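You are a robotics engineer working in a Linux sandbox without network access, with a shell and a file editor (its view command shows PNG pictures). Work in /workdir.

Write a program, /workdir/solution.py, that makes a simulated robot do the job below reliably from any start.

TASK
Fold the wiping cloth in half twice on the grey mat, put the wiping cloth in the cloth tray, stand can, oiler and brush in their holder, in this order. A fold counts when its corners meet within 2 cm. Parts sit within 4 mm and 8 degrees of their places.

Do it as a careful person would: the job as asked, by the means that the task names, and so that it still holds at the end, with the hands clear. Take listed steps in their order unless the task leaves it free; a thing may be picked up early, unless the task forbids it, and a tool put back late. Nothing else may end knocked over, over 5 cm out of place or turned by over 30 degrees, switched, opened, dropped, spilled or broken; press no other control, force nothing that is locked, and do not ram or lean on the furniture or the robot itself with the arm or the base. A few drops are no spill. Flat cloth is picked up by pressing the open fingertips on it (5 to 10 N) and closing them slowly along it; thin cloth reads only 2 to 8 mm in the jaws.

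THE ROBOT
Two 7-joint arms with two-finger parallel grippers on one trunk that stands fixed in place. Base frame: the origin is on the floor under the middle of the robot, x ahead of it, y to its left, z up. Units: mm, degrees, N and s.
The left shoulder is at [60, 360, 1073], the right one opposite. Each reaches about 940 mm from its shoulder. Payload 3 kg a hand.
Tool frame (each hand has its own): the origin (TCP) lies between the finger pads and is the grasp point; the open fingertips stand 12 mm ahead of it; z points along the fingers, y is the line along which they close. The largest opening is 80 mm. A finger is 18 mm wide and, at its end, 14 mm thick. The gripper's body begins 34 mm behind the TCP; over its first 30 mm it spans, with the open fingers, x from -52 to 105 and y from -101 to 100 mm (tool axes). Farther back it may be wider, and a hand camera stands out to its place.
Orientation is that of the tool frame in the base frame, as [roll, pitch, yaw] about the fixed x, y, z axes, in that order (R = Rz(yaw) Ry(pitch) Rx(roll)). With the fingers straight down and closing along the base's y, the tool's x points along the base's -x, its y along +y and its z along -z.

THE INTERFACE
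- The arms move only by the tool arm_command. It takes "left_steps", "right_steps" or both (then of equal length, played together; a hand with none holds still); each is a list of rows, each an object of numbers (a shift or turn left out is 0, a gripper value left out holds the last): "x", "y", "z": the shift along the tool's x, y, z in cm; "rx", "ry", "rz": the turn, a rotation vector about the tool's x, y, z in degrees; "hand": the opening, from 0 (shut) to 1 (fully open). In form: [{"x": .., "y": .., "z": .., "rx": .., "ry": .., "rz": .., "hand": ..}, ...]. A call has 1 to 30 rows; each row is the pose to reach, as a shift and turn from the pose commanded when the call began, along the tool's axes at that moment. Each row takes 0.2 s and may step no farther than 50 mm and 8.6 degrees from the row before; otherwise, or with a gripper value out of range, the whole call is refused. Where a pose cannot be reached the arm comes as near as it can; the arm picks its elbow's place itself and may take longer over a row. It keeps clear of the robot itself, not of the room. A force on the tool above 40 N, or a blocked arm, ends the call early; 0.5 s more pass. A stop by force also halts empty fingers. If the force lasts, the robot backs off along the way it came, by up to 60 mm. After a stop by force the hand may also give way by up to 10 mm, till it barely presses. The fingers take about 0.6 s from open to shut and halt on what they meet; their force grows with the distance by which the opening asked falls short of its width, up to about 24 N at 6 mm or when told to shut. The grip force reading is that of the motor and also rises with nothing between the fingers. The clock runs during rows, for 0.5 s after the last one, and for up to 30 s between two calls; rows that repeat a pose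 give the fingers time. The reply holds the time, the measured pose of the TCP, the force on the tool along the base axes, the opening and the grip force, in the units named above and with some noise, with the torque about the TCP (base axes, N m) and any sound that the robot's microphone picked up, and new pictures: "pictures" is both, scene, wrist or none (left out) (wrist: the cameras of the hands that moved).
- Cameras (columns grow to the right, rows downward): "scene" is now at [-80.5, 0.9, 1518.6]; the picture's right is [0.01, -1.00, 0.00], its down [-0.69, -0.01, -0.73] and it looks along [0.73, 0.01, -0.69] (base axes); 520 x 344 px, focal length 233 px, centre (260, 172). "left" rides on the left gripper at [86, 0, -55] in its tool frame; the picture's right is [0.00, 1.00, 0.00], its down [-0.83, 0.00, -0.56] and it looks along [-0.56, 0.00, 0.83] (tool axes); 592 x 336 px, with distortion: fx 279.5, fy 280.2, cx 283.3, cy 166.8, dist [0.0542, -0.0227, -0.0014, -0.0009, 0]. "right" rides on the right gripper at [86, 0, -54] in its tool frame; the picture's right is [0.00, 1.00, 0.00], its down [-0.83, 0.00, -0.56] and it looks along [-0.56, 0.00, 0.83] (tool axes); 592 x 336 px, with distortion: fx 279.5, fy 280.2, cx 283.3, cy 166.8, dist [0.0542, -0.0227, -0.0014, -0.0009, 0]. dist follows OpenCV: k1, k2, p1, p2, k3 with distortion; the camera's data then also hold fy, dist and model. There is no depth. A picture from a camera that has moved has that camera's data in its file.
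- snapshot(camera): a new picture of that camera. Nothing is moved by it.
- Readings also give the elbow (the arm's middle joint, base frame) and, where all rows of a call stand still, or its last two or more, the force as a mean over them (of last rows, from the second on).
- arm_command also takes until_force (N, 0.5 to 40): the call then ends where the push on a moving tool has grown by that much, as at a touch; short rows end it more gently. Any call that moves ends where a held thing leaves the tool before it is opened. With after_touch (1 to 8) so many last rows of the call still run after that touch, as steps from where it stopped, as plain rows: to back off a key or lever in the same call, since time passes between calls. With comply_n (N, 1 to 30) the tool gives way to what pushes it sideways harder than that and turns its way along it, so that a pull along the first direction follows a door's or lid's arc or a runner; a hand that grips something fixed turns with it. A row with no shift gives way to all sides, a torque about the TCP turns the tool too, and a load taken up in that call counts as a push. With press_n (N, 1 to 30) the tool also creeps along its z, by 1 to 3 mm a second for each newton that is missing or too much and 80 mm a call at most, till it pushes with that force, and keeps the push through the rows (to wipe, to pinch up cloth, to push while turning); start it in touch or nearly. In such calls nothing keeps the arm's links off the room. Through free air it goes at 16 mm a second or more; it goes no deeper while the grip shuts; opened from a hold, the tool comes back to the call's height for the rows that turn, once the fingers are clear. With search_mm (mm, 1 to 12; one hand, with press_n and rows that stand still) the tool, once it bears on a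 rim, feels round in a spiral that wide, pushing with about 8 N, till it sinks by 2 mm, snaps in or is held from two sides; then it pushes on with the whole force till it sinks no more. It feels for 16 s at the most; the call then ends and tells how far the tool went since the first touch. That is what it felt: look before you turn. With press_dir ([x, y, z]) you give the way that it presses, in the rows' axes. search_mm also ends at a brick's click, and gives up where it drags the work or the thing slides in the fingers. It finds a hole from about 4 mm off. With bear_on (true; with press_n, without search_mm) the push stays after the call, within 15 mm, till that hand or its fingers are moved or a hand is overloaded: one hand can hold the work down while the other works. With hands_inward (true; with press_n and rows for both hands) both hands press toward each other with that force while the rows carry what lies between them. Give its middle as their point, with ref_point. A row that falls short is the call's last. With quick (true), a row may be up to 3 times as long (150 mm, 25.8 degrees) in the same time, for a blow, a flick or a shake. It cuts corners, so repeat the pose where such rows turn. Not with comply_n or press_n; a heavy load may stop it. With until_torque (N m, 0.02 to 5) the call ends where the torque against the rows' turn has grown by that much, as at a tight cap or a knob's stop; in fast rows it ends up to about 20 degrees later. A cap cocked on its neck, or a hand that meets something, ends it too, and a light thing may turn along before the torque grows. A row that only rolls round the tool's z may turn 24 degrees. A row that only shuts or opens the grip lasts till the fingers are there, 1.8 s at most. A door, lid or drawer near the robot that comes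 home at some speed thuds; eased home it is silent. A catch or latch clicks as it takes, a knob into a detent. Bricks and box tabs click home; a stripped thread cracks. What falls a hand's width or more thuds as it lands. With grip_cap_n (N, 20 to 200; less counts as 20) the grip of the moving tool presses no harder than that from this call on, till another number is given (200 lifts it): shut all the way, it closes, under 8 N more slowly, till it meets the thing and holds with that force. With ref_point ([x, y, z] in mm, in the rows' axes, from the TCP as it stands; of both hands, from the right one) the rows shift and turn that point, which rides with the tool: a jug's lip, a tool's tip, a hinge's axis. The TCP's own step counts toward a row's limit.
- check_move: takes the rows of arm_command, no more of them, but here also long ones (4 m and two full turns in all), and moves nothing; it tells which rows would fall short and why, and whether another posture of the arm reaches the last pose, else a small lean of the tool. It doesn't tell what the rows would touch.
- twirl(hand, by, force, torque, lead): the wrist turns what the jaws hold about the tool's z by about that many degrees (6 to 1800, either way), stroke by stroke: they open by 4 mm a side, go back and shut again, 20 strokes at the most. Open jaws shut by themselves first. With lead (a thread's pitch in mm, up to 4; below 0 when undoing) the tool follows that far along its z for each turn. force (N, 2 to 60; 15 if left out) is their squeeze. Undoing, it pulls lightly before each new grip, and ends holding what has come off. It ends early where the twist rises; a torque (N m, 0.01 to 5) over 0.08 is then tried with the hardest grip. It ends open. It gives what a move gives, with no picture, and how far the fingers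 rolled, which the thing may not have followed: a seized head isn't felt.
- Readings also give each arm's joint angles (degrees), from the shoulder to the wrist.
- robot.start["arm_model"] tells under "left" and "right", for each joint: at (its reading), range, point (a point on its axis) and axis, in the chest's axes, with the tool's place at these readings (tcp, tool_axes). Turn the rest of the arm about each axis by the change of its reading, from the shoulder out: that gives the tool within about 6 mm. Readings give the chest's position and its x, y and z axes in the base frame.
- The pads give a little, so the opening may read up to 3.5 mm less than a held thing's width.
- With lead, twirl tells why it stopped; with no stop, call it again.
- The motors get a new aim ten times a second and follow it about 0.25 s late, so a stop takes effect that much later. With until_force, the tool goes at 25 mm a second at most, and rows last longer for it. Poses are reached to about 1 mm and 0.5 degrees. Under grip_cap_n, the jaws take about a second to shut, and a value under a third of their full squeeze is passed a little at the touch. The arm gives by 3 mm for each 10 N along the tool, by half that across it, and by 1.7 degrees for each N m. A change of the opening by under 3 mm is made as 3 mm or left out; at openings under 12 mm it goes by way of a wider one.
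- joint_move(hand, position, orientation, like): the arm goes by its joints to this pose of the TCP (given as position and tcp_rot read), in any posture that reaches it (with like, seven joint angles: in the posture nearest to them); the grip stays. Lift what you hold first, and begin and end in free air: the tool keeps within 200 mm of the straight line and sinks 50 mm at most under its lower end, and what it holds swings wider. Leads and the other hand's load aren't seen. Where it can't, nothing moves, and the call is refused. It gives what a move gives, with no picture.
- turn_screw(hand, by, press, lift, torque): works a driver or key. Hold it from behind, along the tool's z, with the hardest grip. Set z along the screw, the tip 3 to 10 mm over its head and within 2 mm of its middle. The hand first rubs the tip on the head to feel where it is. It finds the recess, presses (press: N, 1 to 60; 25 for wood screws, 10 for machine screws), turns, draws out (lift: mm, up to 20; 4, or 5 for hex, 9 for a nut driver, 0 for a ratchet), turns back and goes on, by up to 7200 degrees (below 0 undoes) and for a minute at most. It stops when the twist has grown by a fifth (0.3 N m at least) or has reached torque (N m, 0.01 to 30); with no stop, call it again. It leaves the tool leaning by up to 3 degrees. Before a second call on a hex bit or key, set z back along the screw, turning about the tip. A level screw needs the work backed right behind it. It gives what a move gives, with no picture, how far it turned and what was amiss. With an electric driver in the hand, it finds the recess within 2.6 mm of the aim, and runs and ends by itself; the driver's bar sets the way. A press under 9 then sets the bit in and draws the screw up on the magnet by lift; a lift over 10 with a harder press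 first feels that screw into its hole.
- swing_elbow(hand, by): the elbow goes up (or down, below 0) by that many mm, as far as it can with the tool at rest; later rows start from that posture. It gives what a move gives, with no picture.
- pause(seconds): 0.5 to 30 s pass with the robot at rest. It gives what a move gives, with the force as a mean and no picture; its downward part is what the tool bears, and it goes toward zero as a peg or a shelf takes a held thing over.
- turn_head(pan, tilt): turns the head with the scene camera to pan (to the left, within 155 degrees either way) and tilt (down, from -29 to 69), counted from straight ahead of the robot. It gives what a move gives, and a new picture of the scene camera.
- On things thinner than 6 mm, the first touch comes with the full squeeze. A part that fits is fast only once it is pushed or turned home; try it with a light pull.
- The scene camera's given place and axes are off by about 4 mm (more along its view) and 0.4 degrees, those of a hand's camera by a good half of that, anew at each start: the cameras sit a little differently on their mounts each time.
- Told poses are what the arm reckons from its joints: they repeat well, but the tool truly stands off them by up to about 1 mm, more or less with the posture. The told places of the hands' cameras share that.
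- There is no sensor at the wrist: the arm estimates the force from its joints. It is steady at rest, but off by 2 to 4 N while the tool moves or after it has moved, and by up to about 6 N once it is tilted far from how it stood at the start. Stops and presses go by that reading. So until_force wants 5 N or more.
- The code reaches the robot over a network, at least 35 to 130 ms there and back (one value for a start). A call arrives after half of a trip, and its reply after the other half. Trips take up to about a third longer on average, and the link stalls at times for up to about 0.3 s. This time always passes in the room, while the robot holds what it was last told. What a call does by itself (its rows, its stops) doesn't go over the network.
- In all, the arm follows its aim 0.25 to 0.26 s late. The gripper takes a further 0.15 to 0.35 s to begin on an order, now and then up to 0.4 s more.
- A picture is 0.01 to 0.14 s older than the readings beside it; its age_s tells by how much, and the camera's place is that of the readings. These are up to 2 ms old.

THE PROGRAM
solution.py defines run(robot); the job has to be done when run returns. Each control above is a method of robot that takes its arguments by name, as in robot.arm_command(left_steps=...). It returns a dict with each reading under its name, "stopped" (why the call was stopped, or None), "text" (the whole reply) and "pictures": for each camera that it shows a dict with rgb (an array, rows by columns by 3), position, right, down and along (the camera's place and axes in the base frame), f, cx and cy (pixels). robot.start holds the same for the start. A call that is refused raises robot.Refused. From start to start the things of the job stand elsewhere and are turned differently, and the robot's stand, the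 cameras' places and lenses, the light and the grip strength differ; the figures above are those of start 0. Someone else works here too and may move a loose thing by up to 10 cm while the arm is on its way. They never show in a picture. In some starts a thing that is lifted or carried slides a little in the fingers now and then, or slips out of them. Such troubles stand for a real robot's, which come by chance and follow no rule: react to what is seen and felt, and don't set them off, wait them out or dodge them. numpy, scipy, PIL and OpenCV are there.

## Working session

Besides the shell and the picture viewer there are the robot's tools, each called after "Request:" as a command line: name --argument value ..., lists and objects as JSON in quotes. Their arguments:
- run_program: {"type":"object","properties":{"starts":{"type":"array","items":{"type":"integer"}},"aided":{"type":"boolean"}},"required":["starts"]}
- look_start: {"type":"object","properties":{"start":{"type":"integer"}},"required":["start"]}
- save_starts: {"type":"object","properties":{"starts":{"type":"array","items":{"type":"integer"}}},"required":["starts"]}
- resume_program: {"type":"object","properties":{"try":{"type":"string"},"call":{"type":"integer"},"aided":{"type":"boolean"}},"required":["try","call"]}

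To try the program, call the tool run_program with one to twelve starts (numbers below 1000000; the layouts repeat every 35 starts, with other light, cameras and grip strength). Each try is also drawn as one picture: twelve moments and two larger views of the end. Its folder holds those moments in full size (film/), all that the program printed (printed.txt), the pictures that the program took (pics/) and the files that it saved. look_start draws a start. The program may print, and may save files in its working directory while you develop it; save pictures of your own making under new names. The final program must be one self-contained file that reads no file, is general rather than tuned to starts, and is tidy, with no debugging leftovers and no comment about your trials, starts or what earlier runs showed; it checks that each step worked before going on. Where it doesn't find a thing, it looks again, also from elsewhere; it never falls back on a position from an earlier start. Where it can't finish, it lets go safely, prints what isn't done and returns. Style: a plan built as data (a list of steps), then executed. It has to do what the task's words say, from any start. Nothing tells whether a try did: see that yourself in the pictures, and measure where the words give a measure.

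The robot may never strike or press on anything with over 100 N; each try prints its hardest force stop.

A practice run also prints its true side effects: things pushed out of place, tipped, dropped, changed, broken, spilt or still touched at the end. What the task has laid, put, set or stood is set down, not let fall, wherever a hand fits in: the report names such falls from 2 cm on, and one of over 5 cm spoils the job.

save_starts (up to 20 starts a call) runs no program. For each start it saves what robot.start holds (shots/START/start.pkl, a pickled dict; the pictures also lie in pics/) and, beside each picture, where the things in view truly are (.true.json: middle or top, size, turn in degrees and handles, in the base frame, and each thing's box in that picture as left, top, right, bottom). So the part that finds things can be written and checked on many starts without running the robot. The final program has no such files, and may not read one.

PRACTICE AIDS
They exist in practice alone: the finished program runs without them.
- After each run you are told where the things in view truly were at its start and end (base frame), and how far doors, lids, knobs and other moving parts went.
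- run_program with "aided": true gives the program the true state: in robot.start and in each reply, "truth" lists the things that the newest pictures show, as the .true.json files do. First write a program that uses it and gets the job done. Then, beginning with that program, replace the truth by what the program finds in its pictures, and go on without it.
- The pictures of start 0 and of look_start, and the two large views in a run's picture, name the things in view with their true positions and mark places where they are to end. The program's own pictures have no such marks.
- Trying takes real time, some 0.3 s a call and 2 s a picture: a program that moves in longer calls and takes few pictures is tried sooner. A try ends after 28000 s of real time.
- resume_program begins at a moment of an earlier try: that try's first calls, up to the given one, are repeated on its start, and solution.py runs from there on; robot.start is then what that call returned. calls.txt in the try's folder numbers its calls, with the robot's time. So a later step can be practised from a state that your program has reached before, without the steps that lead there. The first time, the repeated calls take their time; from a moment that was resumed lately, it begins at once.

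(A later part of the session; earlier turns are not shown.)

View /workdir/pics/m.png

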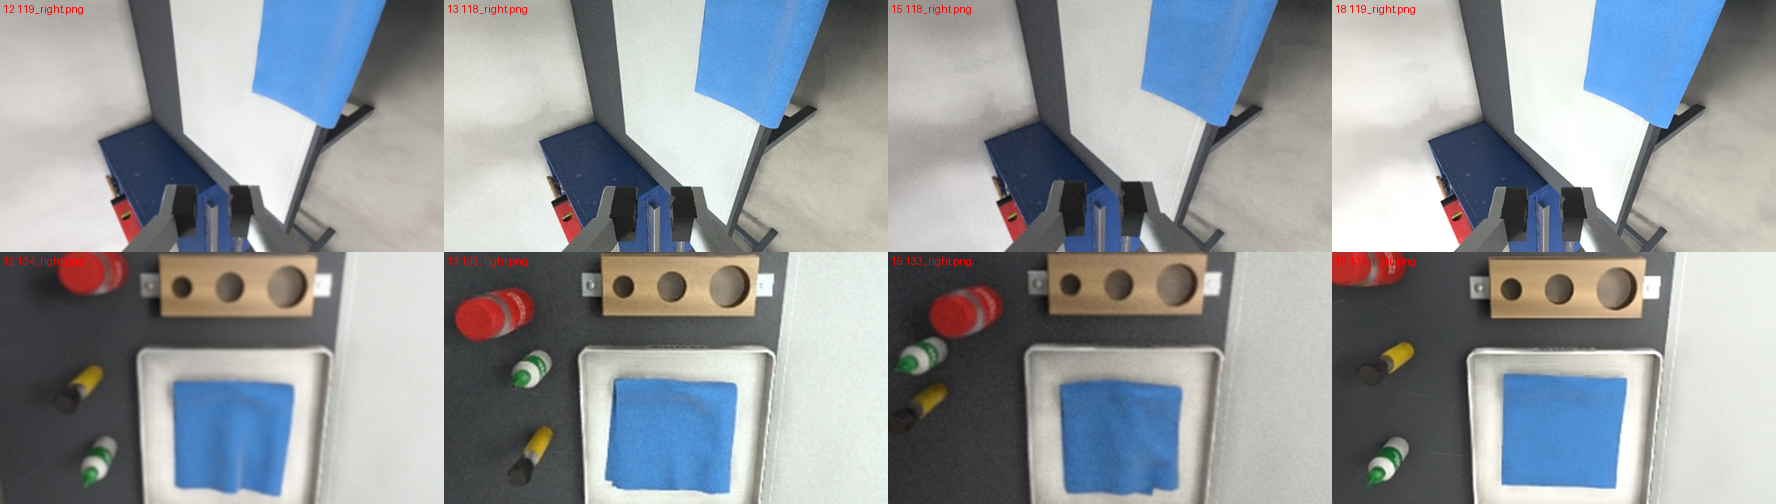

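```bash
cd /workdir; ls; ls src dev; wc -l src/*; cat src/a_base.py src/b_arms.py
```

```text
dev
pics
runs
shots
solution.py
src
start0
survey.py
dev:
cam.py
col.py
dbg.py
e1.py
e10.py
e11.py
e12.py
e13.py
e14.py
e15.py
e16.py
e17.py
e18.py
e19.py
e2.py
e20.py
e21.py
e3.py
e4.py
e5.py
e6.py
e7.py
e8.py
e9.py
f2.py
grid.py
ids.py
k0.py
k1.py
k2.py
last.py
lib.py
lib0.py
lib1.py
m1.py
m2.py
m3.py
mk.sh
mk2.sh
mock.py
mont.py
reach.py
t1.py
t2.py
t3.py
t4.py
t5.py
t6.py
t7.py
t8.py
tail.py
top.py

src:
a_base.py
b_arms.py
c_vision.py
d_tools.py
e_job.py
f_cloth.py
g_stand.py
h_plan.py
   75 src/a_base.py
  107 src/b_arms.py
  161 src/c_vision.py
  129 src/d_tools.py
  184 src/e_job.py
  257 src/f_cloth.py
  261 src/g_stand.py
   53 src/h_plan.py
 1227 total
"""Fold the wiping cloth twice, put it in its tray, stand can, oiler and brush in their holder.

Lengths are in mm, angles in degrees, places in the robot's base frame.
"""
import itertools
import re
from dataclasses import dataclass

import cv2
import numpy as np
from scipy.ndimage import gaussian_filter1d, map_coordinates
from scipy.optimize import least_squares
from scipy.spatial.transform import Rotation

HANDS = ("left", "right")
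SIDE = {"left": 1, "right": -1}
UP = np.array([0.0, 0.0, 1.0])
FINGERS_DOWN = np.diag([-1.0, 1.0, -1.0])
FULL_OPENING = 80.0
FINGER_WIDTH = 18.0
TIP = 12.0  # the fingertips stand this far ahead of the TCP


class Failed(Exception):
    """A step did not work."""


class Slipped(Failed):
    """A carried tool left the fingers."""


# ---------------------------------------------------------------- geometry

def vec(*values):
    return np.array(values, float)


def norm(v):
    return np.linalg.norm(v, axis=-1)


def unit(v):
    return v / norm(v)[..., None]


def heading(v):
    return np.degrees(np.arctan2(v[1], v[0]))


def towards(angle):
    return vec(np.cos(np.radians(angle)), np.sin(np.radians(angle)))


def at_height(xy, z):
    xy = np.asarray(xy, float)[..., :2]
    return np.concatenate([xy, np.broadcast_to(z, xy.shape[:-1])[..., None]], axis=-1)


def pose(xy, z, yaw=0.0, lean=0.0, roll=0.0):
    """A hand pose. At yaw 0 the hand's camera is on the robot's side and the jaws close along y;
    lean tips the hand toward its camera, roll swings the fingertips to its left."""
    return vec(xy[0], xy[1], z, yaw, lean, roll)


def tool_axes(p):
    return Rotation.from_euler("ZYX", [p[3], -p[4], p[5]], degrees=True).as_matrix() @ FINGERS_DOWN


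def shifted(p, by):
    return p + np.r_[by, np.zeros(6 - len(by))]


def raised(p, by):
    return shifted(p, by * UP)


# ---------------------------------------------------------------- moving the arms

def in_steps(goals, step, turn):
    """The poses after the first, with more put between so that no step is too long."""
    result = []
    for a, b in zip(goals, goals[1:]):
        count = max(norm((b - a)[:, :3]).max() / step, abs(b - a)[:, 3:].sum(-1).max() / turn)
        result.extend(np.linspace(a, b, max(1, int(np.ceil(count - 0.04))) + 1)[1:])
    return result


class Arms:
    """Moves the hands along straight lines between poses and keeps the newest readings."""

    def __init__(self, robot):
        self.robot = robot
        self.readings = dict(robot.start)
        self.carrying = None  # the hand that carries a tool
        self.aim = {h: pose((0, 0), 0) for h in HANDS}  # the pose that each hand was last told
        self.aim = {h: self.where(h) for h in HANDS}
        chest = vec(*robot.start["chest position"])
        self.shoulder = {h: chest + robot.start["arm_model"][h]["point"][0] for h in HANDS}

    def where(self, hand):
        rotation = Rotation.from_euler("xyz", self.readings[hand + "_tcp_rot"], degrees=True).as_matrix()
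        yaw, pitch, roll = Rotation.from_matrix(rotation @ FINGERS_DOWN).as_euler("ZYX", degrees=True)
        yaw += 360 * round((self.aim[hand][3] - yaw) / 360)
        return vec(*self.readings[hand + "_position"], yaw, -pitch, roll)

    def opening(self, hand):
        return self.readings[hand + "_opening"]

    def grip_force(self, hand):
        return self.readings[hand + "_grasp_force"]

    def reaches(self, hand, p):
        """Whether the wrist is within the arm's length and its last joint within its range."""
        along = tool_axes(p)[:, 2]
        arm = p[:3] - 210 * along - self.shoulder[hand]
        wrist = arm - 88 * unit(arm - (arm @ along) * along)
        return norm(wrist) < 702 and -105 < (heading(arm) - p[3]) * SIDE[hand] < 190

    def row(self, hand, goal, opening):
        inverse = tool_axes(self.aim[hand]).T
        shift = inverse @ (goal[:3] - self.aim[hand][:3]) / 10
        turn = Rotation.from_matrix(inverse @ tool_axes(goal)).as_rotvec(degrees=True)
        row = dict(zip(("x", "y", "z", "rx", "ry", "rz"), map(float, [*shift, *turn])))
        if opening is not None:
            row["hand"] = float(np.clip(opening / FULL_OPENING, 0, 1))
        return row

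    def command(self, goals, openings, **options):
        """One arm_command. Returns how many rows ran and why it stopped, or None."""
        reply = self.robot.arm_command(**{h + "_steps": [self.row(h, *row) for row in zip(poses, openings)]
                                          for h, poses in goals.items()}, **options)
        self.readings.update(reply)
        stop, short = reply["stopped"], "out of reach" in reply["text"]
        at_row = re.search(r"row (\d+)", reply["text"] if short else stop or "")
        done = int(np.clip(int(at_row.group(1)), 1, len(openings))) if at_row else len(openings)
        for hand, poses in goals.items():
            self.aim[hand] = poses[done - 1].copy()
            miss = self.where(hand) - self.aim[hand]
            self.aim[hand] += miss * (1 if stop or short or options or norm(miss[:3]) > 2 else 0.3)
        if self.carrying and self.opening(self.carrying) < 3:
            raise Slipped("it slipped out of the fingers")
        if short:
            raise Failed("a pose is out of the arm's reach")
        return done, stop

    def move(self, paths, opening=None, step=40.0, turn=7.5, rest=0, **options):
        """Takes each hand through its poses, all in step. Returns True where a guarded move
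        (until_force) ended at a touch; any other stop by force fails."""
        hands = list(paths)
        goals = np.stack([np.atleast_2d(paths[h]) for h in hands], axis=1)
        goals = [*goals, *[goals[-1]] * rest]
        while goals:
            goals = in_steps([np.array([self.aim[h] for h in hands]), *goals], step, turn)
            size = int(np.ceil(len(goals) / np.ceil(len(goals) / 30)))
            done, stop = self.command(dict(zip(hands, np.stack(goals[:size], axis=1))), [opening] * size, **options)
            goals = goals[done:]
            if stop and "left the tool" not in stop:
                if "until_force" in options:
                    return True
                raise Failed(f"the arm was stopped ({stop})")
        return False

    def lift(self, hands, by, **options):
        return self.move({h: raised(self.aim[h], by) for h in hands}, **options)

    def swing(self, hand, goal, posture):
        """Takes a hand through free air by its joints, to end with them as near to posture as may be."""
        turn = Rotation.from_matrix(tool_axes(goal)).as_euler("xyz", degrees=True)
        reply = self.robot.joint_move(hand=hand, position=goal[:3].tolist(), orientation=turn.tolist(), like=list(posture))
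        self.readings.update(reply)
        self.aim[hand] = goal.copy()
        if reply["stopped"] or norm(self.where(hand)[:3] - goal[:3]) > 4:
            self.aim[hand] = self.where(hand)
            raise Failed(f"the arm did not arrive ({reply['stopped']})")

    def jaws(self, hands, openings, **options):
        """Runs the jaws through the openings with the hands at rest."""
        openings = list(openings)
        while openings:
            done, stop = self.command({h: [self.aim[h]] * len(openings) for h in hands}, openings, **options)
            openings = openings[done:] if stop and "left the tool" in stop else []
```

```bash
cd /workdir; cat src/f_cloth.py src/h_plan.py
```

```text
# ---------------------------------------------------------------- steps: the cloth

OVERHANG = 19.0  # folded cloth stands out over an edge this far without drooping much
LANE = 94.0      # how far left of the mat's right side the cloth's middle lies while it overhangs
SLANT = 52.0     # of the fingers from upright when they take an overhang
WRIST_OVER = {"left": (-45, 9, 70, 145, -145, 31, 65), "right": (17, 35, 25, 124, -130, 40, 62)}  # joint angles for that


class Cloth(Patch):
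    """The cloth's outline from above. Its corners run near left, near right, far right, far left."""

    def __init__(self, corners):
        near_left, near_right, far_right, far_left = self.corners = corners
        ahead = (far_left + far_right - near_left - near_right) / 2
        across = (near_left + far_left - near_right - far_right) / 2
        super().__init__(corners.mean(0), heading(ahead + (across[1], -across[0])), vec(norm(ahead), norm(across)))


def fit_corners(views, corners, z):
    """Lays the corners on the cloth's edges next to them. Returns them and the share of edge seen."""
    ways = [at_height(unit(np.roll(corners, k, axis=0) - corners), 0) for k in (1, -1)]

    def edges(v, _):
        return {"blue": np.hstack([line(c + 8 * along, c + 45 * along, -inward, 10) for a, b in (ways, ways[::-1])
                                   for c, along, inward in zip(at_height(v.reshape(4, 2), z), a, b)])}

    values, share = fit_outline(views, edges, corners.ravel(), np.full(8, 20.0), (8, 4, 3))
    return values.reshape(4, 2), share


def see_cloth(job, view, centre, z):
    """The cloth in a view, if any, and whether all of it shows."""
    grid = floor_grid(centre, 380, 1)
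    plan = view.sample(view.mask("blue"), at_height(grid, z))
    on_bench = np.maximum(job.mat.margin(grid), job.tray.margin(grid)) > -50
    contours, _ = cv2.findContours(((plan > 0.5) & on_bench).astype(np.uint8), cv2.RETR_EXTERNAL, cv2.CHAIN_APPROX_NONE)
    contour = max(contours, key=cv2.contourArea, default=None)
    if contour is None or cv2.contourArea(contour) < 4000:
        return None, False
    border = contour[:, 0, 1], contour[:, 0, 0]
    whole = not cv2.dilate(np.isnan(plan).astype(np.uint8), np.ones((13, 13)))[border].any()
    points = grid[border]
    angle = (cv2.minAreaRect(points.astype(np.float32))[2] - job.mat.angle + 45) % 90 - 45 + job.mat.angle
    corners = np.array([points[(points @ towards(angle + a)).argmax()] for a in (135, -135, -45, 45)])
    return Cloth(fit_corners([view], corners, z)[0] if whole else corners), whole


def find_cloth(job, centre, hand="left", height=3):
    """Looks for the cloth round a point, then farther round, until all of it is in view."""
    for yaw, distance in ((0, 500), (0, 560), (-60 * SIDE[hand], 600), (30 * SIDE[hand], 650)):
        view = job.look(hand, at_height(centre, job.z), job.mat.angle + yaw, -15, distance)
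        cloth, whole = see_cloth(job, view, centre, job.z + height)
        if whole:
            job.cloth = cloth
            return cloth
        centre = cloth.centre if cloth else job.mat.centre
    raise Failed("cannot find the cloth")


def cloth_unmoved(job, hands):
    """Checks the cloth's place in new pictures from where the hands are. Returns its corners, or None."""
    corners, share = fit_corners([job.picture(h) for h in hands], job.cloth.corners, job.z + 3)
    return corners if share > 0.5 and norm(corners - job.cloth.corners).max() < 10 else None


def check_fold(job, centre, size):
    job.park("right")
    if abs(find_cloth(job, centre, height=5).size - size).max() > 20:
        raise Failed("the corners do not meet")


def press(job, hands, force):
    for hand in hands:
        if not job.arms.lift([hand], -28, step=4, until_force=5):
            raise Failed("the fingertips do not feel the mat")
    job.arms.jaws(hands, [None] * 4, press_n=force)


def slide_cloth(job, hold, way):
    """Presses the open left fingertips on the cloth, hold ahead of its middle, and slides it.
    way: (ahead, left, turn) for its middle, counted from the bench's front edge."""
    arms, front = job.arms, job.front
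    goal = front.spot(*way[-1][:2])
    job.park("right")
    cloth = job.cloth or find_cloth(job, job.mat.centre)
    for _ in range(4):
        job.travel({"left": pose(cloth.spot(hold, 0), job.z + 28, cloth.angle)}, FULL_OPENING, rest=1)
        press(job, ["left"], 5)
        path = [pose(front.spot(ahead, left) + hold * towards(front.angle + turn), arms.aim["left"][2], front.angle + turn)
                for ahead, left, turn in way]
        arms.move({"left": path}, step=10, turn=5, press_n=5)
        arms.lift(["left"], 45)
        before, cloth = cloth, find_cloth(job, goal)
        if norm(cloth.centre - goal) < 20 and abs(cloth.angle - front.angle) < 8:
            return
        if norm(cloth.centre - before.centre) > 10:
            way = [(*way[-1][:2], 0)]
    raise Failed("the cloth does not follow the fingertips")


def middle_grips(job, inset, height):
    """The hands' poses over the ends of the cloth's middle line, the jaws closing across that line."""
    ends = dict(zip(HANDS, (job.cloth.corners[:2] + job.cloth.corners[:1:-1]) / 2))
    across = unit(ends["left"] - ends["right"])
    angle = heading(across) - 90
    return {h: pose(ends[h] - SIDE[h] * inset * across - towards(angle), job.z + height, angle - 90 * SIDE[h])
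            for h in HANDS}


def pinch_middle(job):
    """Pinches the flat cloth up at both ends of its middle line. False where it has moved or a hand misses it."""
    arms = job.arms
    job.travel(middle_grips(job, -16, 115), 40, rest=2)
    corners = cloth_unmoved(job, HANDS)
    if corners is None:
        return False
    job.cloth = Cloth(corners)
    over, down = middle_grips(job, 14, 50), middle_grips(job, 14, 24)
    arms.move({h: [over[h], down[h]] for h in HANDS}, rest=1)
    press(job, HANDS, 7)
    arms.jaws(HANDS, np.linspace(40, 11, 9)[1:], press_n=7)
    arms.jaws(HANDS, [2.5, 2.5])
    return all(arms.grip_force(h) > 1.5 or arms.opening(h) > 2.9 for h in HANDS)


def let_go(job, hands, opening, *shifts):
    job.arms.jaws(hands, [opening] * 3)
    job.arms.move({h: [shifted(job.arms.aim[h], by) for by in shifts] for h in hands}, step=8)


def fold_by_middle(job, ahead, left):
    """Lifts the cloth by its middle line, so that the halves hang together, and draws it back over
    the bench's edge onto the mat until the fold is at (ahead, left)."""
    arms, front = job.arms, job.front
    for _ in range(4):
        if pinch_middle(job):
            break
        let_go(job, HANDS, 30, 60 * UP)
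        job.park("right")
        find_cloth(job, job.cloth.centre)
    else:
        raise Failed("cannot pinch up the cloth")
    size = job.cloth.size * (0.5, 1)
    span = norm((arms.aim["left"] - arms.aim["right"])[:2]) + 0.5

    def both(*points):
        return {h: [pose(front.spot(x, left + SIDE[h] * span / 2), job.z + height, front.angle - 90 * SIDE[h])
                    for x, height in points] for h in HANDS}

    arms.lift(HANDS, 70, step=15)
    hanging = size[0] + 36
    arms.move(both((front.local(job.cloth.centre)[0], hanging), (-34, hanging), (-34, size[0] / 2)), step=20, rest=2)
    arms.move(both((31, 50), (ahead - 50, 34), (ahead, 25)), step=12)
    let_go(job, HANDS, 30, at_height(5 * towards(front.angle), 60))
    check_fold(job, front.spot(ahead - size[0] / 2 + 15, left), size)


def slanted(job, frame, hand, ahead, left, height, slant, splay=0):
    """The pose with the fingertips at that point of a frame, the camera outward, and the fingers
    slanting ahead so that one pad lies over the other."""
    turns = [frame.angle - 90 * SIDE[hand], SIDE[hand] * slant, -splay]
    yaw, pitch, roll = Rotation.from_euler("ZXY", turns, degrees=True).as_euler("ZYX", degrees=True)
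    p = pose(frame.spot(ahead, left), job.z + height, yaw, -pitch, roll)
    return shifted(p, -TIP * tool_axes(p)[:, 2])


def overhang(job, length):
    """How far the cloth stands out over the bench's edge; told by its far end, since the near one droops."""
    return length - job.front.local(job.cloth.corners[2:])[:, 0].mean()


def shut_on_overhang(job, lefts, splays):
    """Brings the lower pads up under the overhang and shuts the upper ones on them.
    False where the cloth has moved or a hand misses it."""
    arms = job.arms

    def lower_pads_at(*points):
        return {h: [slanted(job, job.front, h, x + wide / 2 * towards(SLANT)[0], lefts[h],
                            height + wide / 2 * towards(SLANT)[1], SLANT, splays[h]) for x, height, wide in points]
                for h in lefts}

    entry = lower_pads_at((-45, HIGH, 0))
    for hand in lefts:
        arms.swing(hand, entry[hand][0], WRIST_OVER[hand])
    if cloth_unmoved(job, lefts) is not None:
        arms.move(lower_pads_at((-57, 180, 56), (-57, -24, 56)), 56, step=25)
        arms.move(lower_pads_at((-4, -24, 56), (-4, -2, 56)), step=6, rest=1)
        widths = np.linspace(56, 4, 12)
        arms.command(lower_pads_at(*[(-3, 3, wide) for wide in [*widths, 4, 4]]), [*widths[1:], 0, 0, 0])
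        if all(arms.opening(h) > 1.5 for h in lefts):
            return True
        arms.jaws(lefts, [14] * 3)
        arms.move(lower_pads_at((-45, 30, 0), (-45, HIGH, 0)), step=15)
    return False


def take_near_end(job, length, places, splays):
    """Lets the cloth's near end stand out over the bench's edge and takes all its layers by their faces.
    places gives, for each hand, how far to the left of the end's middle."""
    for _ in range(5):
        if abs(overhang(job, length) - OVERHANG) > 5 or abs(job.cloth.angle - job.front.angle) > 3:
            slide_cloth(job, -length / 10, [(length / 2 - OVERHANG, LANE, 0)])
            continue
        if "left" not in places:
            job.park("left")
        middle = job.front.local(job.cloth.corners[:2])[:, 1].mean()
        if shut_on_overhang(job, {h: middle + place for h, place in places.items()}, splays):
            return middle
        job.park(*places)
        find_cloth(job, job.cloth.centre)
    raise Failed("cannot take the cloth by its end")


def fold_by_end(job):
    """Takes the near end of the strip in both hands and lays it on the far end."""
    front, length = job.front, 2 * job.cloth.size[1] - 3
    places, splays = {h: SIDE[h] * (job.cloth.size[1] / 2 - 13) for h in HANDS}, {"left": 2, "right": 8}
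    middle = take_near_end(job, length, places, splays)
    flap = overhang(job, length) + 14
    far = front.local(job.cloth.corners[2:]).mean(0)
    turn = towards(job.cloth.angle - front.angle + 90)
    arc = ((0.08, 38, 50), (0.3, 68, 42), (0.57, 75, 33), (0.83, 52, 25), (1, 16, 20))  # share of the way, height, slant
    paths = {}
    for hand, place in places.items():
        start, end = vec(0, middle + place), far + place * turn - (flap, 0)
        paths[hand] = [slanted(job, front, hand, *(start + share * (end - start)), height, slant, splays[hand])
                       for share, height, slant in arc]
    job.arms.move(paths, step=13, turn=3, rest=1)
    ahead = towards(front.angle)
    let_go(job, HANDS, 16, at_height(8 * ahead, 4), at_height(13 * ahead, 50))
    check_fold(job, job.cloth.spot(length / 4, 0), (length / 2, job.cloth.size[1]))


def put_in_tray(job):
    """Takes the folded cloth by its fold and draws it in over the tray's far rim, which spreads it flat."""
    arms, front = job.arms, job.front
    job.park("left")
    measure_tray(job)
    length = job.cloth.size[0]
    middle = take_near_end(job, length, {"right": 0}, {"right": 0})
    up = ((0, 40, 50), (40, 130, 35), (90, length + 42, 25))  # ahead, height, slant
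    down = ((70, 85, 35), (0, 50, 20), (27 - length / 2, 22, 8))
    beyond = [(140, length + 37, 50), (140, length + 2, 50)]
    arms.move({"right": [slanted(job, front, "right", x, middle, height, slant) for x, height, slant in up]}, step=15, turn=4)
    arms.move({"right": [slanted(job, job.tray, "right", x, 0, *rest) for x, *rest in beyond]}, step=20, turn=4, rest=2)
    arms.move({"right": [slanted(job, job.tray, "right", x, 0, *rest) for x, *rest in down]}, step=10, turn=4, rest=1)
    back = -towards(job.tray.angle)
    let_go(job, ["right"], 16, at_height(8 * back, 8), at_height(12 * back, 50))
    job.park("right")
    check_tray(job)


def check_tray(job):
    if job.tray.margin(find_cloth(job, job.tray.centre, "right", 12).corners).min() < 0:
        raise Failed("the cloth is not wholly in the tray")


# ---------------------------------------------------------------- the plan

def check_all(job):
    """A last look at the cloth and the tools."""
    check_tray(job)
    find_tools(job, TOOLS)
    for tool in TOOLS:
        if tool not in job.places or not in_its_hole(job, tool):
            stand_in_holder(job, tool)


def withdraw(job):
    """Sets down whatever the hands still hold and takes them away."""
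    arms = job.arms
    arms.carrying = None
    holding = [h for h in HANDS if arms.grip_force(h) > 2.5 and arms.opening(h) > 1.5]
    if holding:
        arms.lift(holding, job.z + 18 - min(arms.aim[h][2] for h in holding), step=4, until_force=5)
        arms.jaws(holding, [max(map(arms.opening, holding)) + 18] * 4)
    job.park(*HANDS)


PLAN = [
    ("survey the bench", survey_bench),
    ("measure the mat", measure_mat),
    ("measure the holder", measure_holder),
    ("feel the bench's front edge", feel_front_edge),
    ("square the cloth to the mat", slide_cloth, -97, [(163, 175, 0)]),
    ("fold the cloth in half", fold_by_middle, 176, 175),
    ("turn the cloth for the second fold", slide_cloth, 0, [(151, 175, 15), (162, 165, 75), (162, 135, 90), (129, LANE, 90)]),
    ("fold the cloth in half again", fold_by_end),
    ("put the cloth in the tray", put_in_tray),
    *[(f"stand the {tool.name} in the holder", stand_in_holder, tool) for tool in TOOLS],
    ("check the result", check_all),
]


def run(robot):
    job = Job(robot)
    for number, (name, step, *details) in enumerate(PLAN):
        try:
            step(job, *details)
        except (Failed, robot.Refused) as trouble:
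            print(f"Could not {name}: {trouble}.")
            print("Not done: " + "; ".join(rest[0] for rest in PLAN[number:]) + ".")
            break
    else:
        print("The cloth is folded and in its tray; can, oiler and brush stand in the holder.")
    try:
        withdraw(job)
    except (Failed, robot.Refused) as trouble:
        print(f"Could not take the hands away: {trouble}.")
```

```bash
cd /workdir; cat src/c_vision.py src/d_tools.py
```

```text
# ---------------------------------------------------------------- pictures

# How strongly a pixel shows a colour; each is linear across an edge.
COLOURS = {
    "light": lambda r, g, b: (r + g + b) / 3,
    "blue": lambda r, g, b: b - r,
    "red": lambda r, g, b: r - 1.25 * np.maximum(g, b),
    "green": lambda r, g, b: g - np.maximum(r, b),
    "yellow": lambda r, g, b: np.minimum(r, g) - 1.35 * b,
    "wood": lambda r, g, b: 3 * np.minimum(r - g, g - b),
    "shade": lambda r, g, b: 255 - r,
}
FINGER_ROW = 238  # a hand's camera shows its own fingers below this row


class View:
    """A picture and the camera that took it. mount corrects the camera's told place and axes."""

    def __init__(self, picture, mount=None):
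        self.rgb = picture["rgb"].astype(np.float32)[:None if mount is None else FINGER_ROW]
        self.mount = np.zeros(6) if mount is None else mount
        self.told_place = vec(*picture["position"])
        self.told_axes = Rotation.from_matrix(np.transpose([picture[k] for k in ("right", "down", "along")]))
        self.focal = vec(picture["f"], picture.get("fy", picture["f"]))
        self.middle = vec(picture["cx"], picture["cy"])
        self.dist = picture.get("dist", [0.0] * 5)

    def frame(self, mount=None):
        mount = self.mount if mount is None else mount
        axes = self.told_axes * Rotation.from_rotvec(mount[3:], degrees=True)
        return self.told_place + self.told_axes.apply(mount[:3]), axes.as_matrix()

    def project(self, points, mount=None):
        place, axes = self.frame(mount)
        local = (points - place) @ axes
        x, y = np.moveaxis(local[..., :2] / np.maximum(local[..., 2:], 1.0), -1, 0)
        k1, k2, p1, p2, k3 = self.dist
        r2 = np.minimum(x * x + y * y, 2.0)
        scale = 1 + r2 * (k1 + r2 * (k2 + r2 * k3))
        bent = np.stack([x * scale + 2 * p1 * x * y + p2 * (r2 + 2 * x * x),
                         y * scale + 2 * p2 * x * y + p1 * (r2 + 2 * y * y)], axis=-1)
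        return bent * self.focal + self.middle

    def strength(self, colour):
        return COLOURS[colour](*np.moveaxis(self.rgb, -1, 0))

    def mask(self, colour):
        """From 0 to 1: how surely each pixel has the colour, whatever the light."""
        brightest = self.rgb.max(-1)
        if colour == "black":
            return np.clip((55 - brightest) / 20, 0, 1)
        if colour == "light":
            return np.clip((self.rgb[..., 2] - 85) / 50, 0, 1)
        return np.clip((self.strength(colour) / (brightest + 10) - 0.2) / 0.25, 0, 1)

    def sample(self, image, points, mount=None):
        """The image's values where the points show; NaN for points out of view."""
        pixels = self.project(points, mount)
        return map_coordinates(image, np.moveaxis(pixels[..., ::-1], -1, 0), order=1, cval=np.nan)


# An outline is an array of three rows: points, the way along it, and the way out of the shape.

def line(start, end, outward, count):
    points = np.linspace(start, end, count)
    return np.stack(np.broadcast_arrays(points, unit(end - start), outward))


def arc(centre, radius, a, b, angles, outward=None):
    cos, sin = np.cos(angles)[:, None], np.sin(angles)[:, None]
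    radial = a * cos + b * sin
    return np.stack(np.broadcast_arrays(centre + radius * radial, b * cos - a * sin,
                                        radial if outward is None else outward))


def flat_circle(centre, radius):
    return arc(centre, radius, vec(1, 0, 0), vec(0, 1, 0), np.linspace(0, 2 * np.pi, 40, endpoint=False))


def rectangle(centre, size, angle):
    sides = []
    for k in range(4):
        out, along = at_height(towards(angle + 90 * k), 0), at_height(towards(angle + 90 * k + 90), 0)
        middle, half = centre + out * size[k % 2] / 2, 0.44 * size[1 - k % 2]
        sides.append(line(middle - half * along, middle + half * along, out, 24))
    return np.hstack(sides)


def find_edges(view, image, outline, reach, mount):
    """Looks across the outline, up to reach, for where the image falls most steeply. Returns which
    points are in view, which have an edge, and for those the plane through it in the camera's axes."""
    points, along, outward = outline
    place, axes = view.frame(mount)
    across = unit(np.cross(along, points - place))
    across *= np.where((across * outward).sum(-1) < 0, -1, 1)[:, None]
    pixel = norm(points - place)[:, None] / view.focal[0]
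    offsets = np.maximum(reach, 3 * pixel) * np.linspace(-1, 1, 49)
    values = view.sample(image, points[:, None] + offsets[..., None] * across[:, None], mount)
    in_view = np.isfinite(values).all(1)
    fall = -gaussian_filter1d(np.nan_to_num(values), 3.0, order=1, mode="nearest") * pixel / np.diff(offsets[:, :2])
    steepest = fall.argmax(1)
    found = in_view & (steepest > 3) & (steepest < 45) & (fall.max(1) > 2.5)
    weights = np.maximum(fall - 0.6 * fall.max(1, keepdims=True), 0) * (abs(np.arange(49) - steepest[:, None]) < 9)
    offset = (weights * offsets).sum(1) / (weights.sum(1) + 1e-9)
    planes = unit(np.cross(along, points + offset[:, None] * across - place)) @ axes
    return in_view, found, (planes / pixel)[found]


def fit_outline(views, shapes, guess, spread, reaches=(8, 4, 2), with_mount=False):
    """Adjusts the values of a model until its outlines lie on the edges in the views.
    shapes(values, camera place) gives {colour: outline}; spread is how far each guess may be off.
    With with_mount the last six values correct the camera's mount.
    Returns the values and the share of the outline that lies on an edge."""
    values = guess = np.array(guess, float)

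    def misses(v, matches):
        result = []
        for view, edges in zip(views, matches):
            place, axes = view.frame(v[-6:] if with_mount else None)
            for colour, outline in shapes(v, place).items():
                _, found, planes = edges[colour]
                result.append((((outline[0][found] - place) @ axes) * planes).sum(-1))
        return np.concatenate(result)

    def cost(v, matches, tolerance):
        miss = misses(v, matches) / tolerance
        return np.r_[np.sign(miss) * np.sqrt(np.log1p(miss * miss)) * tolerance, 2 * (v - guess) / spread]

    for reach in reaches:
        mount = values[-6:] if with_mount else None
        matches = [{colour: find_edges(view, view.strength(colour), outline, reach, mount)
                    for colour, outline in shapes(values, view.frame(mount)[0]).items()} for view in views]
        values = least_squares(cost, values, args=(matches, reach / 3), x_scale=spread, max_nfev=15).x
    in_view = sum(edges[0].sum() for match in matches for edges in match.values())
    return values, (abs(misses(values, matches)) < 1.2).sum() / max(in_view, 20)


def floor_grid(centre, half, step):
    ticks = np.arange(-half, half + step / 2, step)
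    return np.asarray(centre)[:2] + np.stack(np.meshgrid(ticks, ticks, indexing="ij"), axis=-1)


def search_outline(view, image, outlines, z, centre, half, step):
    """Slides flat outlines over a level plane round centre to where the image is highest just inside
    and lowest just outside. Returns the place, the index of the best outline and its contrast."""
    size = int(max(abs(o[0]).max() for o in outlines) / step) + 4
    grid = floor_grid(centre, (half // step + size) * step, step)
    plan = view.sample(image, at_height(grid, z))
    count = len(plan) - 2 * size

    def under(points):
        return np.stack([plan[i:i + count, j:j + count] for i, j in np.rint(points[:, :2] / step).astype(int) + size])

    scores = []
    for points, _, outward in outlines:
        contrast = np.nan_to_num(under(points - 2 * step * outward) - under(points + 2 * step * outward))
        scores.append(np.sort(contrast, axis=0)[:3 * len(points) // 4].mean(0))
    k, i, j = np.unravel_index(np.argmax(scores), np.shape(scores))
    return grid[i + size, j + size], k, scores[k][i, j]


# ---------------------------------------------------------------- the three tools

@dataclass(frozen=True)
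class Tool:
    """A round tool that stands on its foot. Its place is a pair: the foot's middle and the axis."""
    name: str
    profile: tuple  # (height, radius) from the foot up
    bands: tuple    # (from, to, colour); the first band has the colour that marks the tool
    grip: float     # height at which the fingers take it
    hole: float     # radius of its hole in the holder

    @property
    def length(self):
        return self.profile[-1][0]

    @property
    def colour(self):
        return self.bands[0][2]

    def radius(self, height):
        return np.interp(height, *zip(*self.profile))

    def surface(self, foot, axis=UP):
        heights = np.linspace(0, self.length, 14)[:, None, None]
        a = unit(np.cross(axis, vec(1, 0, 0) if abs(axis[0]) < 0.7 else vec(0, 1, 0)))
        rim = arc(0, 1, a, np.cross(axis, a), np.linspace(0, 2 * np.pi, 12, endpoint=False))[0]
        return (foot + heights * axis + self.radius(heights) * rim).reshape(-1, 3)

    def outline(self, foot, axis, camera):
        """The borders of its marking colour as seen from a camera."""
        side = unit(np.cross(axis, camera - foot))
        near = np.cross(side, axis)
        distance, level = (camera - foot) @ near, (camera - foot) @ axis
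        parts = []
        for low, high, colour in self.bands:
            if colour != self.colour:
                continue
            radius = self.radius((low + high) / 2)
            graze = min(radius / distance, 0.9)
            for sign in (-1, 1):
                out = graze * near + sign * np.sqrt(1 - graze ** 2) * side
                parts.append(line(foot + (low + 3) * axis + radius * out, foot + (high - 3) * axis + radius * out,
                                  out, int(high - low) // 3))
            for height, sign in ((low, -1), (high, 1)):
                face_shows = not 4 < height < self.length - 4 and sign * (level - height) > 0
                if sign < 0 or high == self.bands[0][1] or high > self.length - 4:
                    parts.append(arc(foot + height * axis, radius, -near if face_shows else near, side,
                                     np.linspace(-1, 1, 13), sign * axis))
        return np.hstack(parts)

    def likeness(self, views, feet, axes):
        """For many places at once: how well the colours in the views fit the tool standing there."""
        total = 0
        for view in views:
            side = unit(np.cross(axes, view.frame()[0] - feet))[:, None]
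            near = np.cross(side, axes[:, None])
            marked = view.mask(self.colour)
            for low, high, colour in self.bands:
                heights = np.linspace(low + 3, high - 3, max(2, int(high - low) // 15))[:, None]
                middle, radius = feet[:, None] + heights * axes[:, None], self.radius(heights)
                mask = marked if colour == self.colour else (view.mask(colour) - marked) / 2
                for sign in (-1, 1):
                    score = np.nan_to_num(view.sample(mask, middle + radius * (0.8 * near + sign * 0.6 * side)))
                    score -= np.nan_to_num(view.sample(marked, middle + sign * (radius + 4) * side)) / 2
                    total = total + score.sum(1) / (2 * len(views))
        return total / sum(max(2, int(high - low) // 15) * (1 if colour == self.colour else 0.5)
                           for low, high, colour in self.bands)


CAN = Tool("can", ((0, 20), (89, 20), (96, 17.3), (125, 17.3)),
           ((3, 89, "red"), (89, 96, "light"), (96, 123, "red")), 110, 21)
OILER = Tool("oiler", ((0, 14), (60, 14), (70, 8), (82, 8), (85, 2.5), (104, 1)),
             ((29.5, 59.5, "green"), (0, 29, "light"), (60, 69, "light"), (70, 82, "green")), 83, 15)
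BRUSH = Tool("brush", ((0, 9.7), (70, 9.7), (71, 8.5), (88, 8.5), (110, 11), (118, 10)),
             ((0.5, 69.6, "yellow"), (88, 118, "black")), 89, 11)
TOOLS = (CAN, OILER, BRUSH)


def fit_tool(tool, views, foot, axis, spread, reaches=(8, 4, 2)):
    """Refines a tool's place. spread: how far its grip point may be off along x, y, z, and its tilt."""
    def place(v):
        turned = Rotation.from_rotvec(v[3:], degrees=True).apply(axis)
        return v[:3] - tool.grip * turned, turned

    values, share = fit_outline(views, lambda v, camera: {tool.colour: tool.outline(*place(v), camera)},
                                np.r_[foot + tool.grip * axis, 0, 0, 0], vec(*spread, spread[3], spread[3]), reaches)
    return (*place(values), share)


def search_tool(tool, views, region):
    """Looks for a tool in any posture whose marking colour shows at some of the region's points."""
    votes = sum(np.nan_to_num(v.sample(v.mask(tool.colour), region)) > 0.5 for v in views)
    if votes.max() < 2:
        return None
    spots = region[votes >= max(2, np.percentile(votes[votes >= 2], 70))]
    spots = spots[np.linspace(0, len(spots) - 1, 250).astype(int)]
    postures = np.array([UP] + [np.r_[towards(a) * np.cos(e), np.sin(e)]
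                                for e in np.radians([-20, 0, 20, 40, 65]) for a in range(0, 360, 12)])
    axes = np.tile(postures, (len(spots), 1))
    feet = np.repeat(spots, len(postures), axis=0) - np.mean(tool.bands[0][:2]) * axes
    best = tool.likeness(views, feet, axes).argmax()
    foot, axis, share = fit_tool(tool, views, feet[best], axes[best], (20, 20, 20, 20), (10, 7, 4, 2))
    return (foot, axis) if share > 0.5 and tool.likeness(views, foot[None], axis[None])[0] > 0.35 else None


# The hand as boxes in its tool frame: (x from, to, half width in y, z from, to).
HAND_BOXES = ((-21, 21, 102, -100, -34), (-53, 0, 18, -82, -46), (20, 70, 10, -95, -55),
              (66, 106, 18, -75, -36), (-60, 60, 60, -230, -95))


def finger_boxes(opening):
    return (-9, 9, opening / 2 + 14, -8, TIP), (-11, 11, opening / 2 + 26, -34, -8)


def room(p, opening, points):
    """The least distance from the points to the hand at a pose; with no opening, to its body alone."""
    local = (points - p[:3]) @ tool_axes(p)
    least = np.inf
    for x0, x1, half, z0, z1 in HAND_BOXES + (finger_boxes(opening) if opening else ()):
        outside = np.maximum(vec(x0, -half, z0) - local, local - vec(x1, half, z1))
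        least = min(least, norm(np.maximum(outside, 0)).min())
    return least


def lowest(p, boxes):
    corners = [c for x0, x1, half, z0, z1 in boxes for c in itertools.product((x0, x1), (-half, half), (z0, z1))]
    return p[2] + (np.array(corners) @ tool_axes(p)[2]).min()
```

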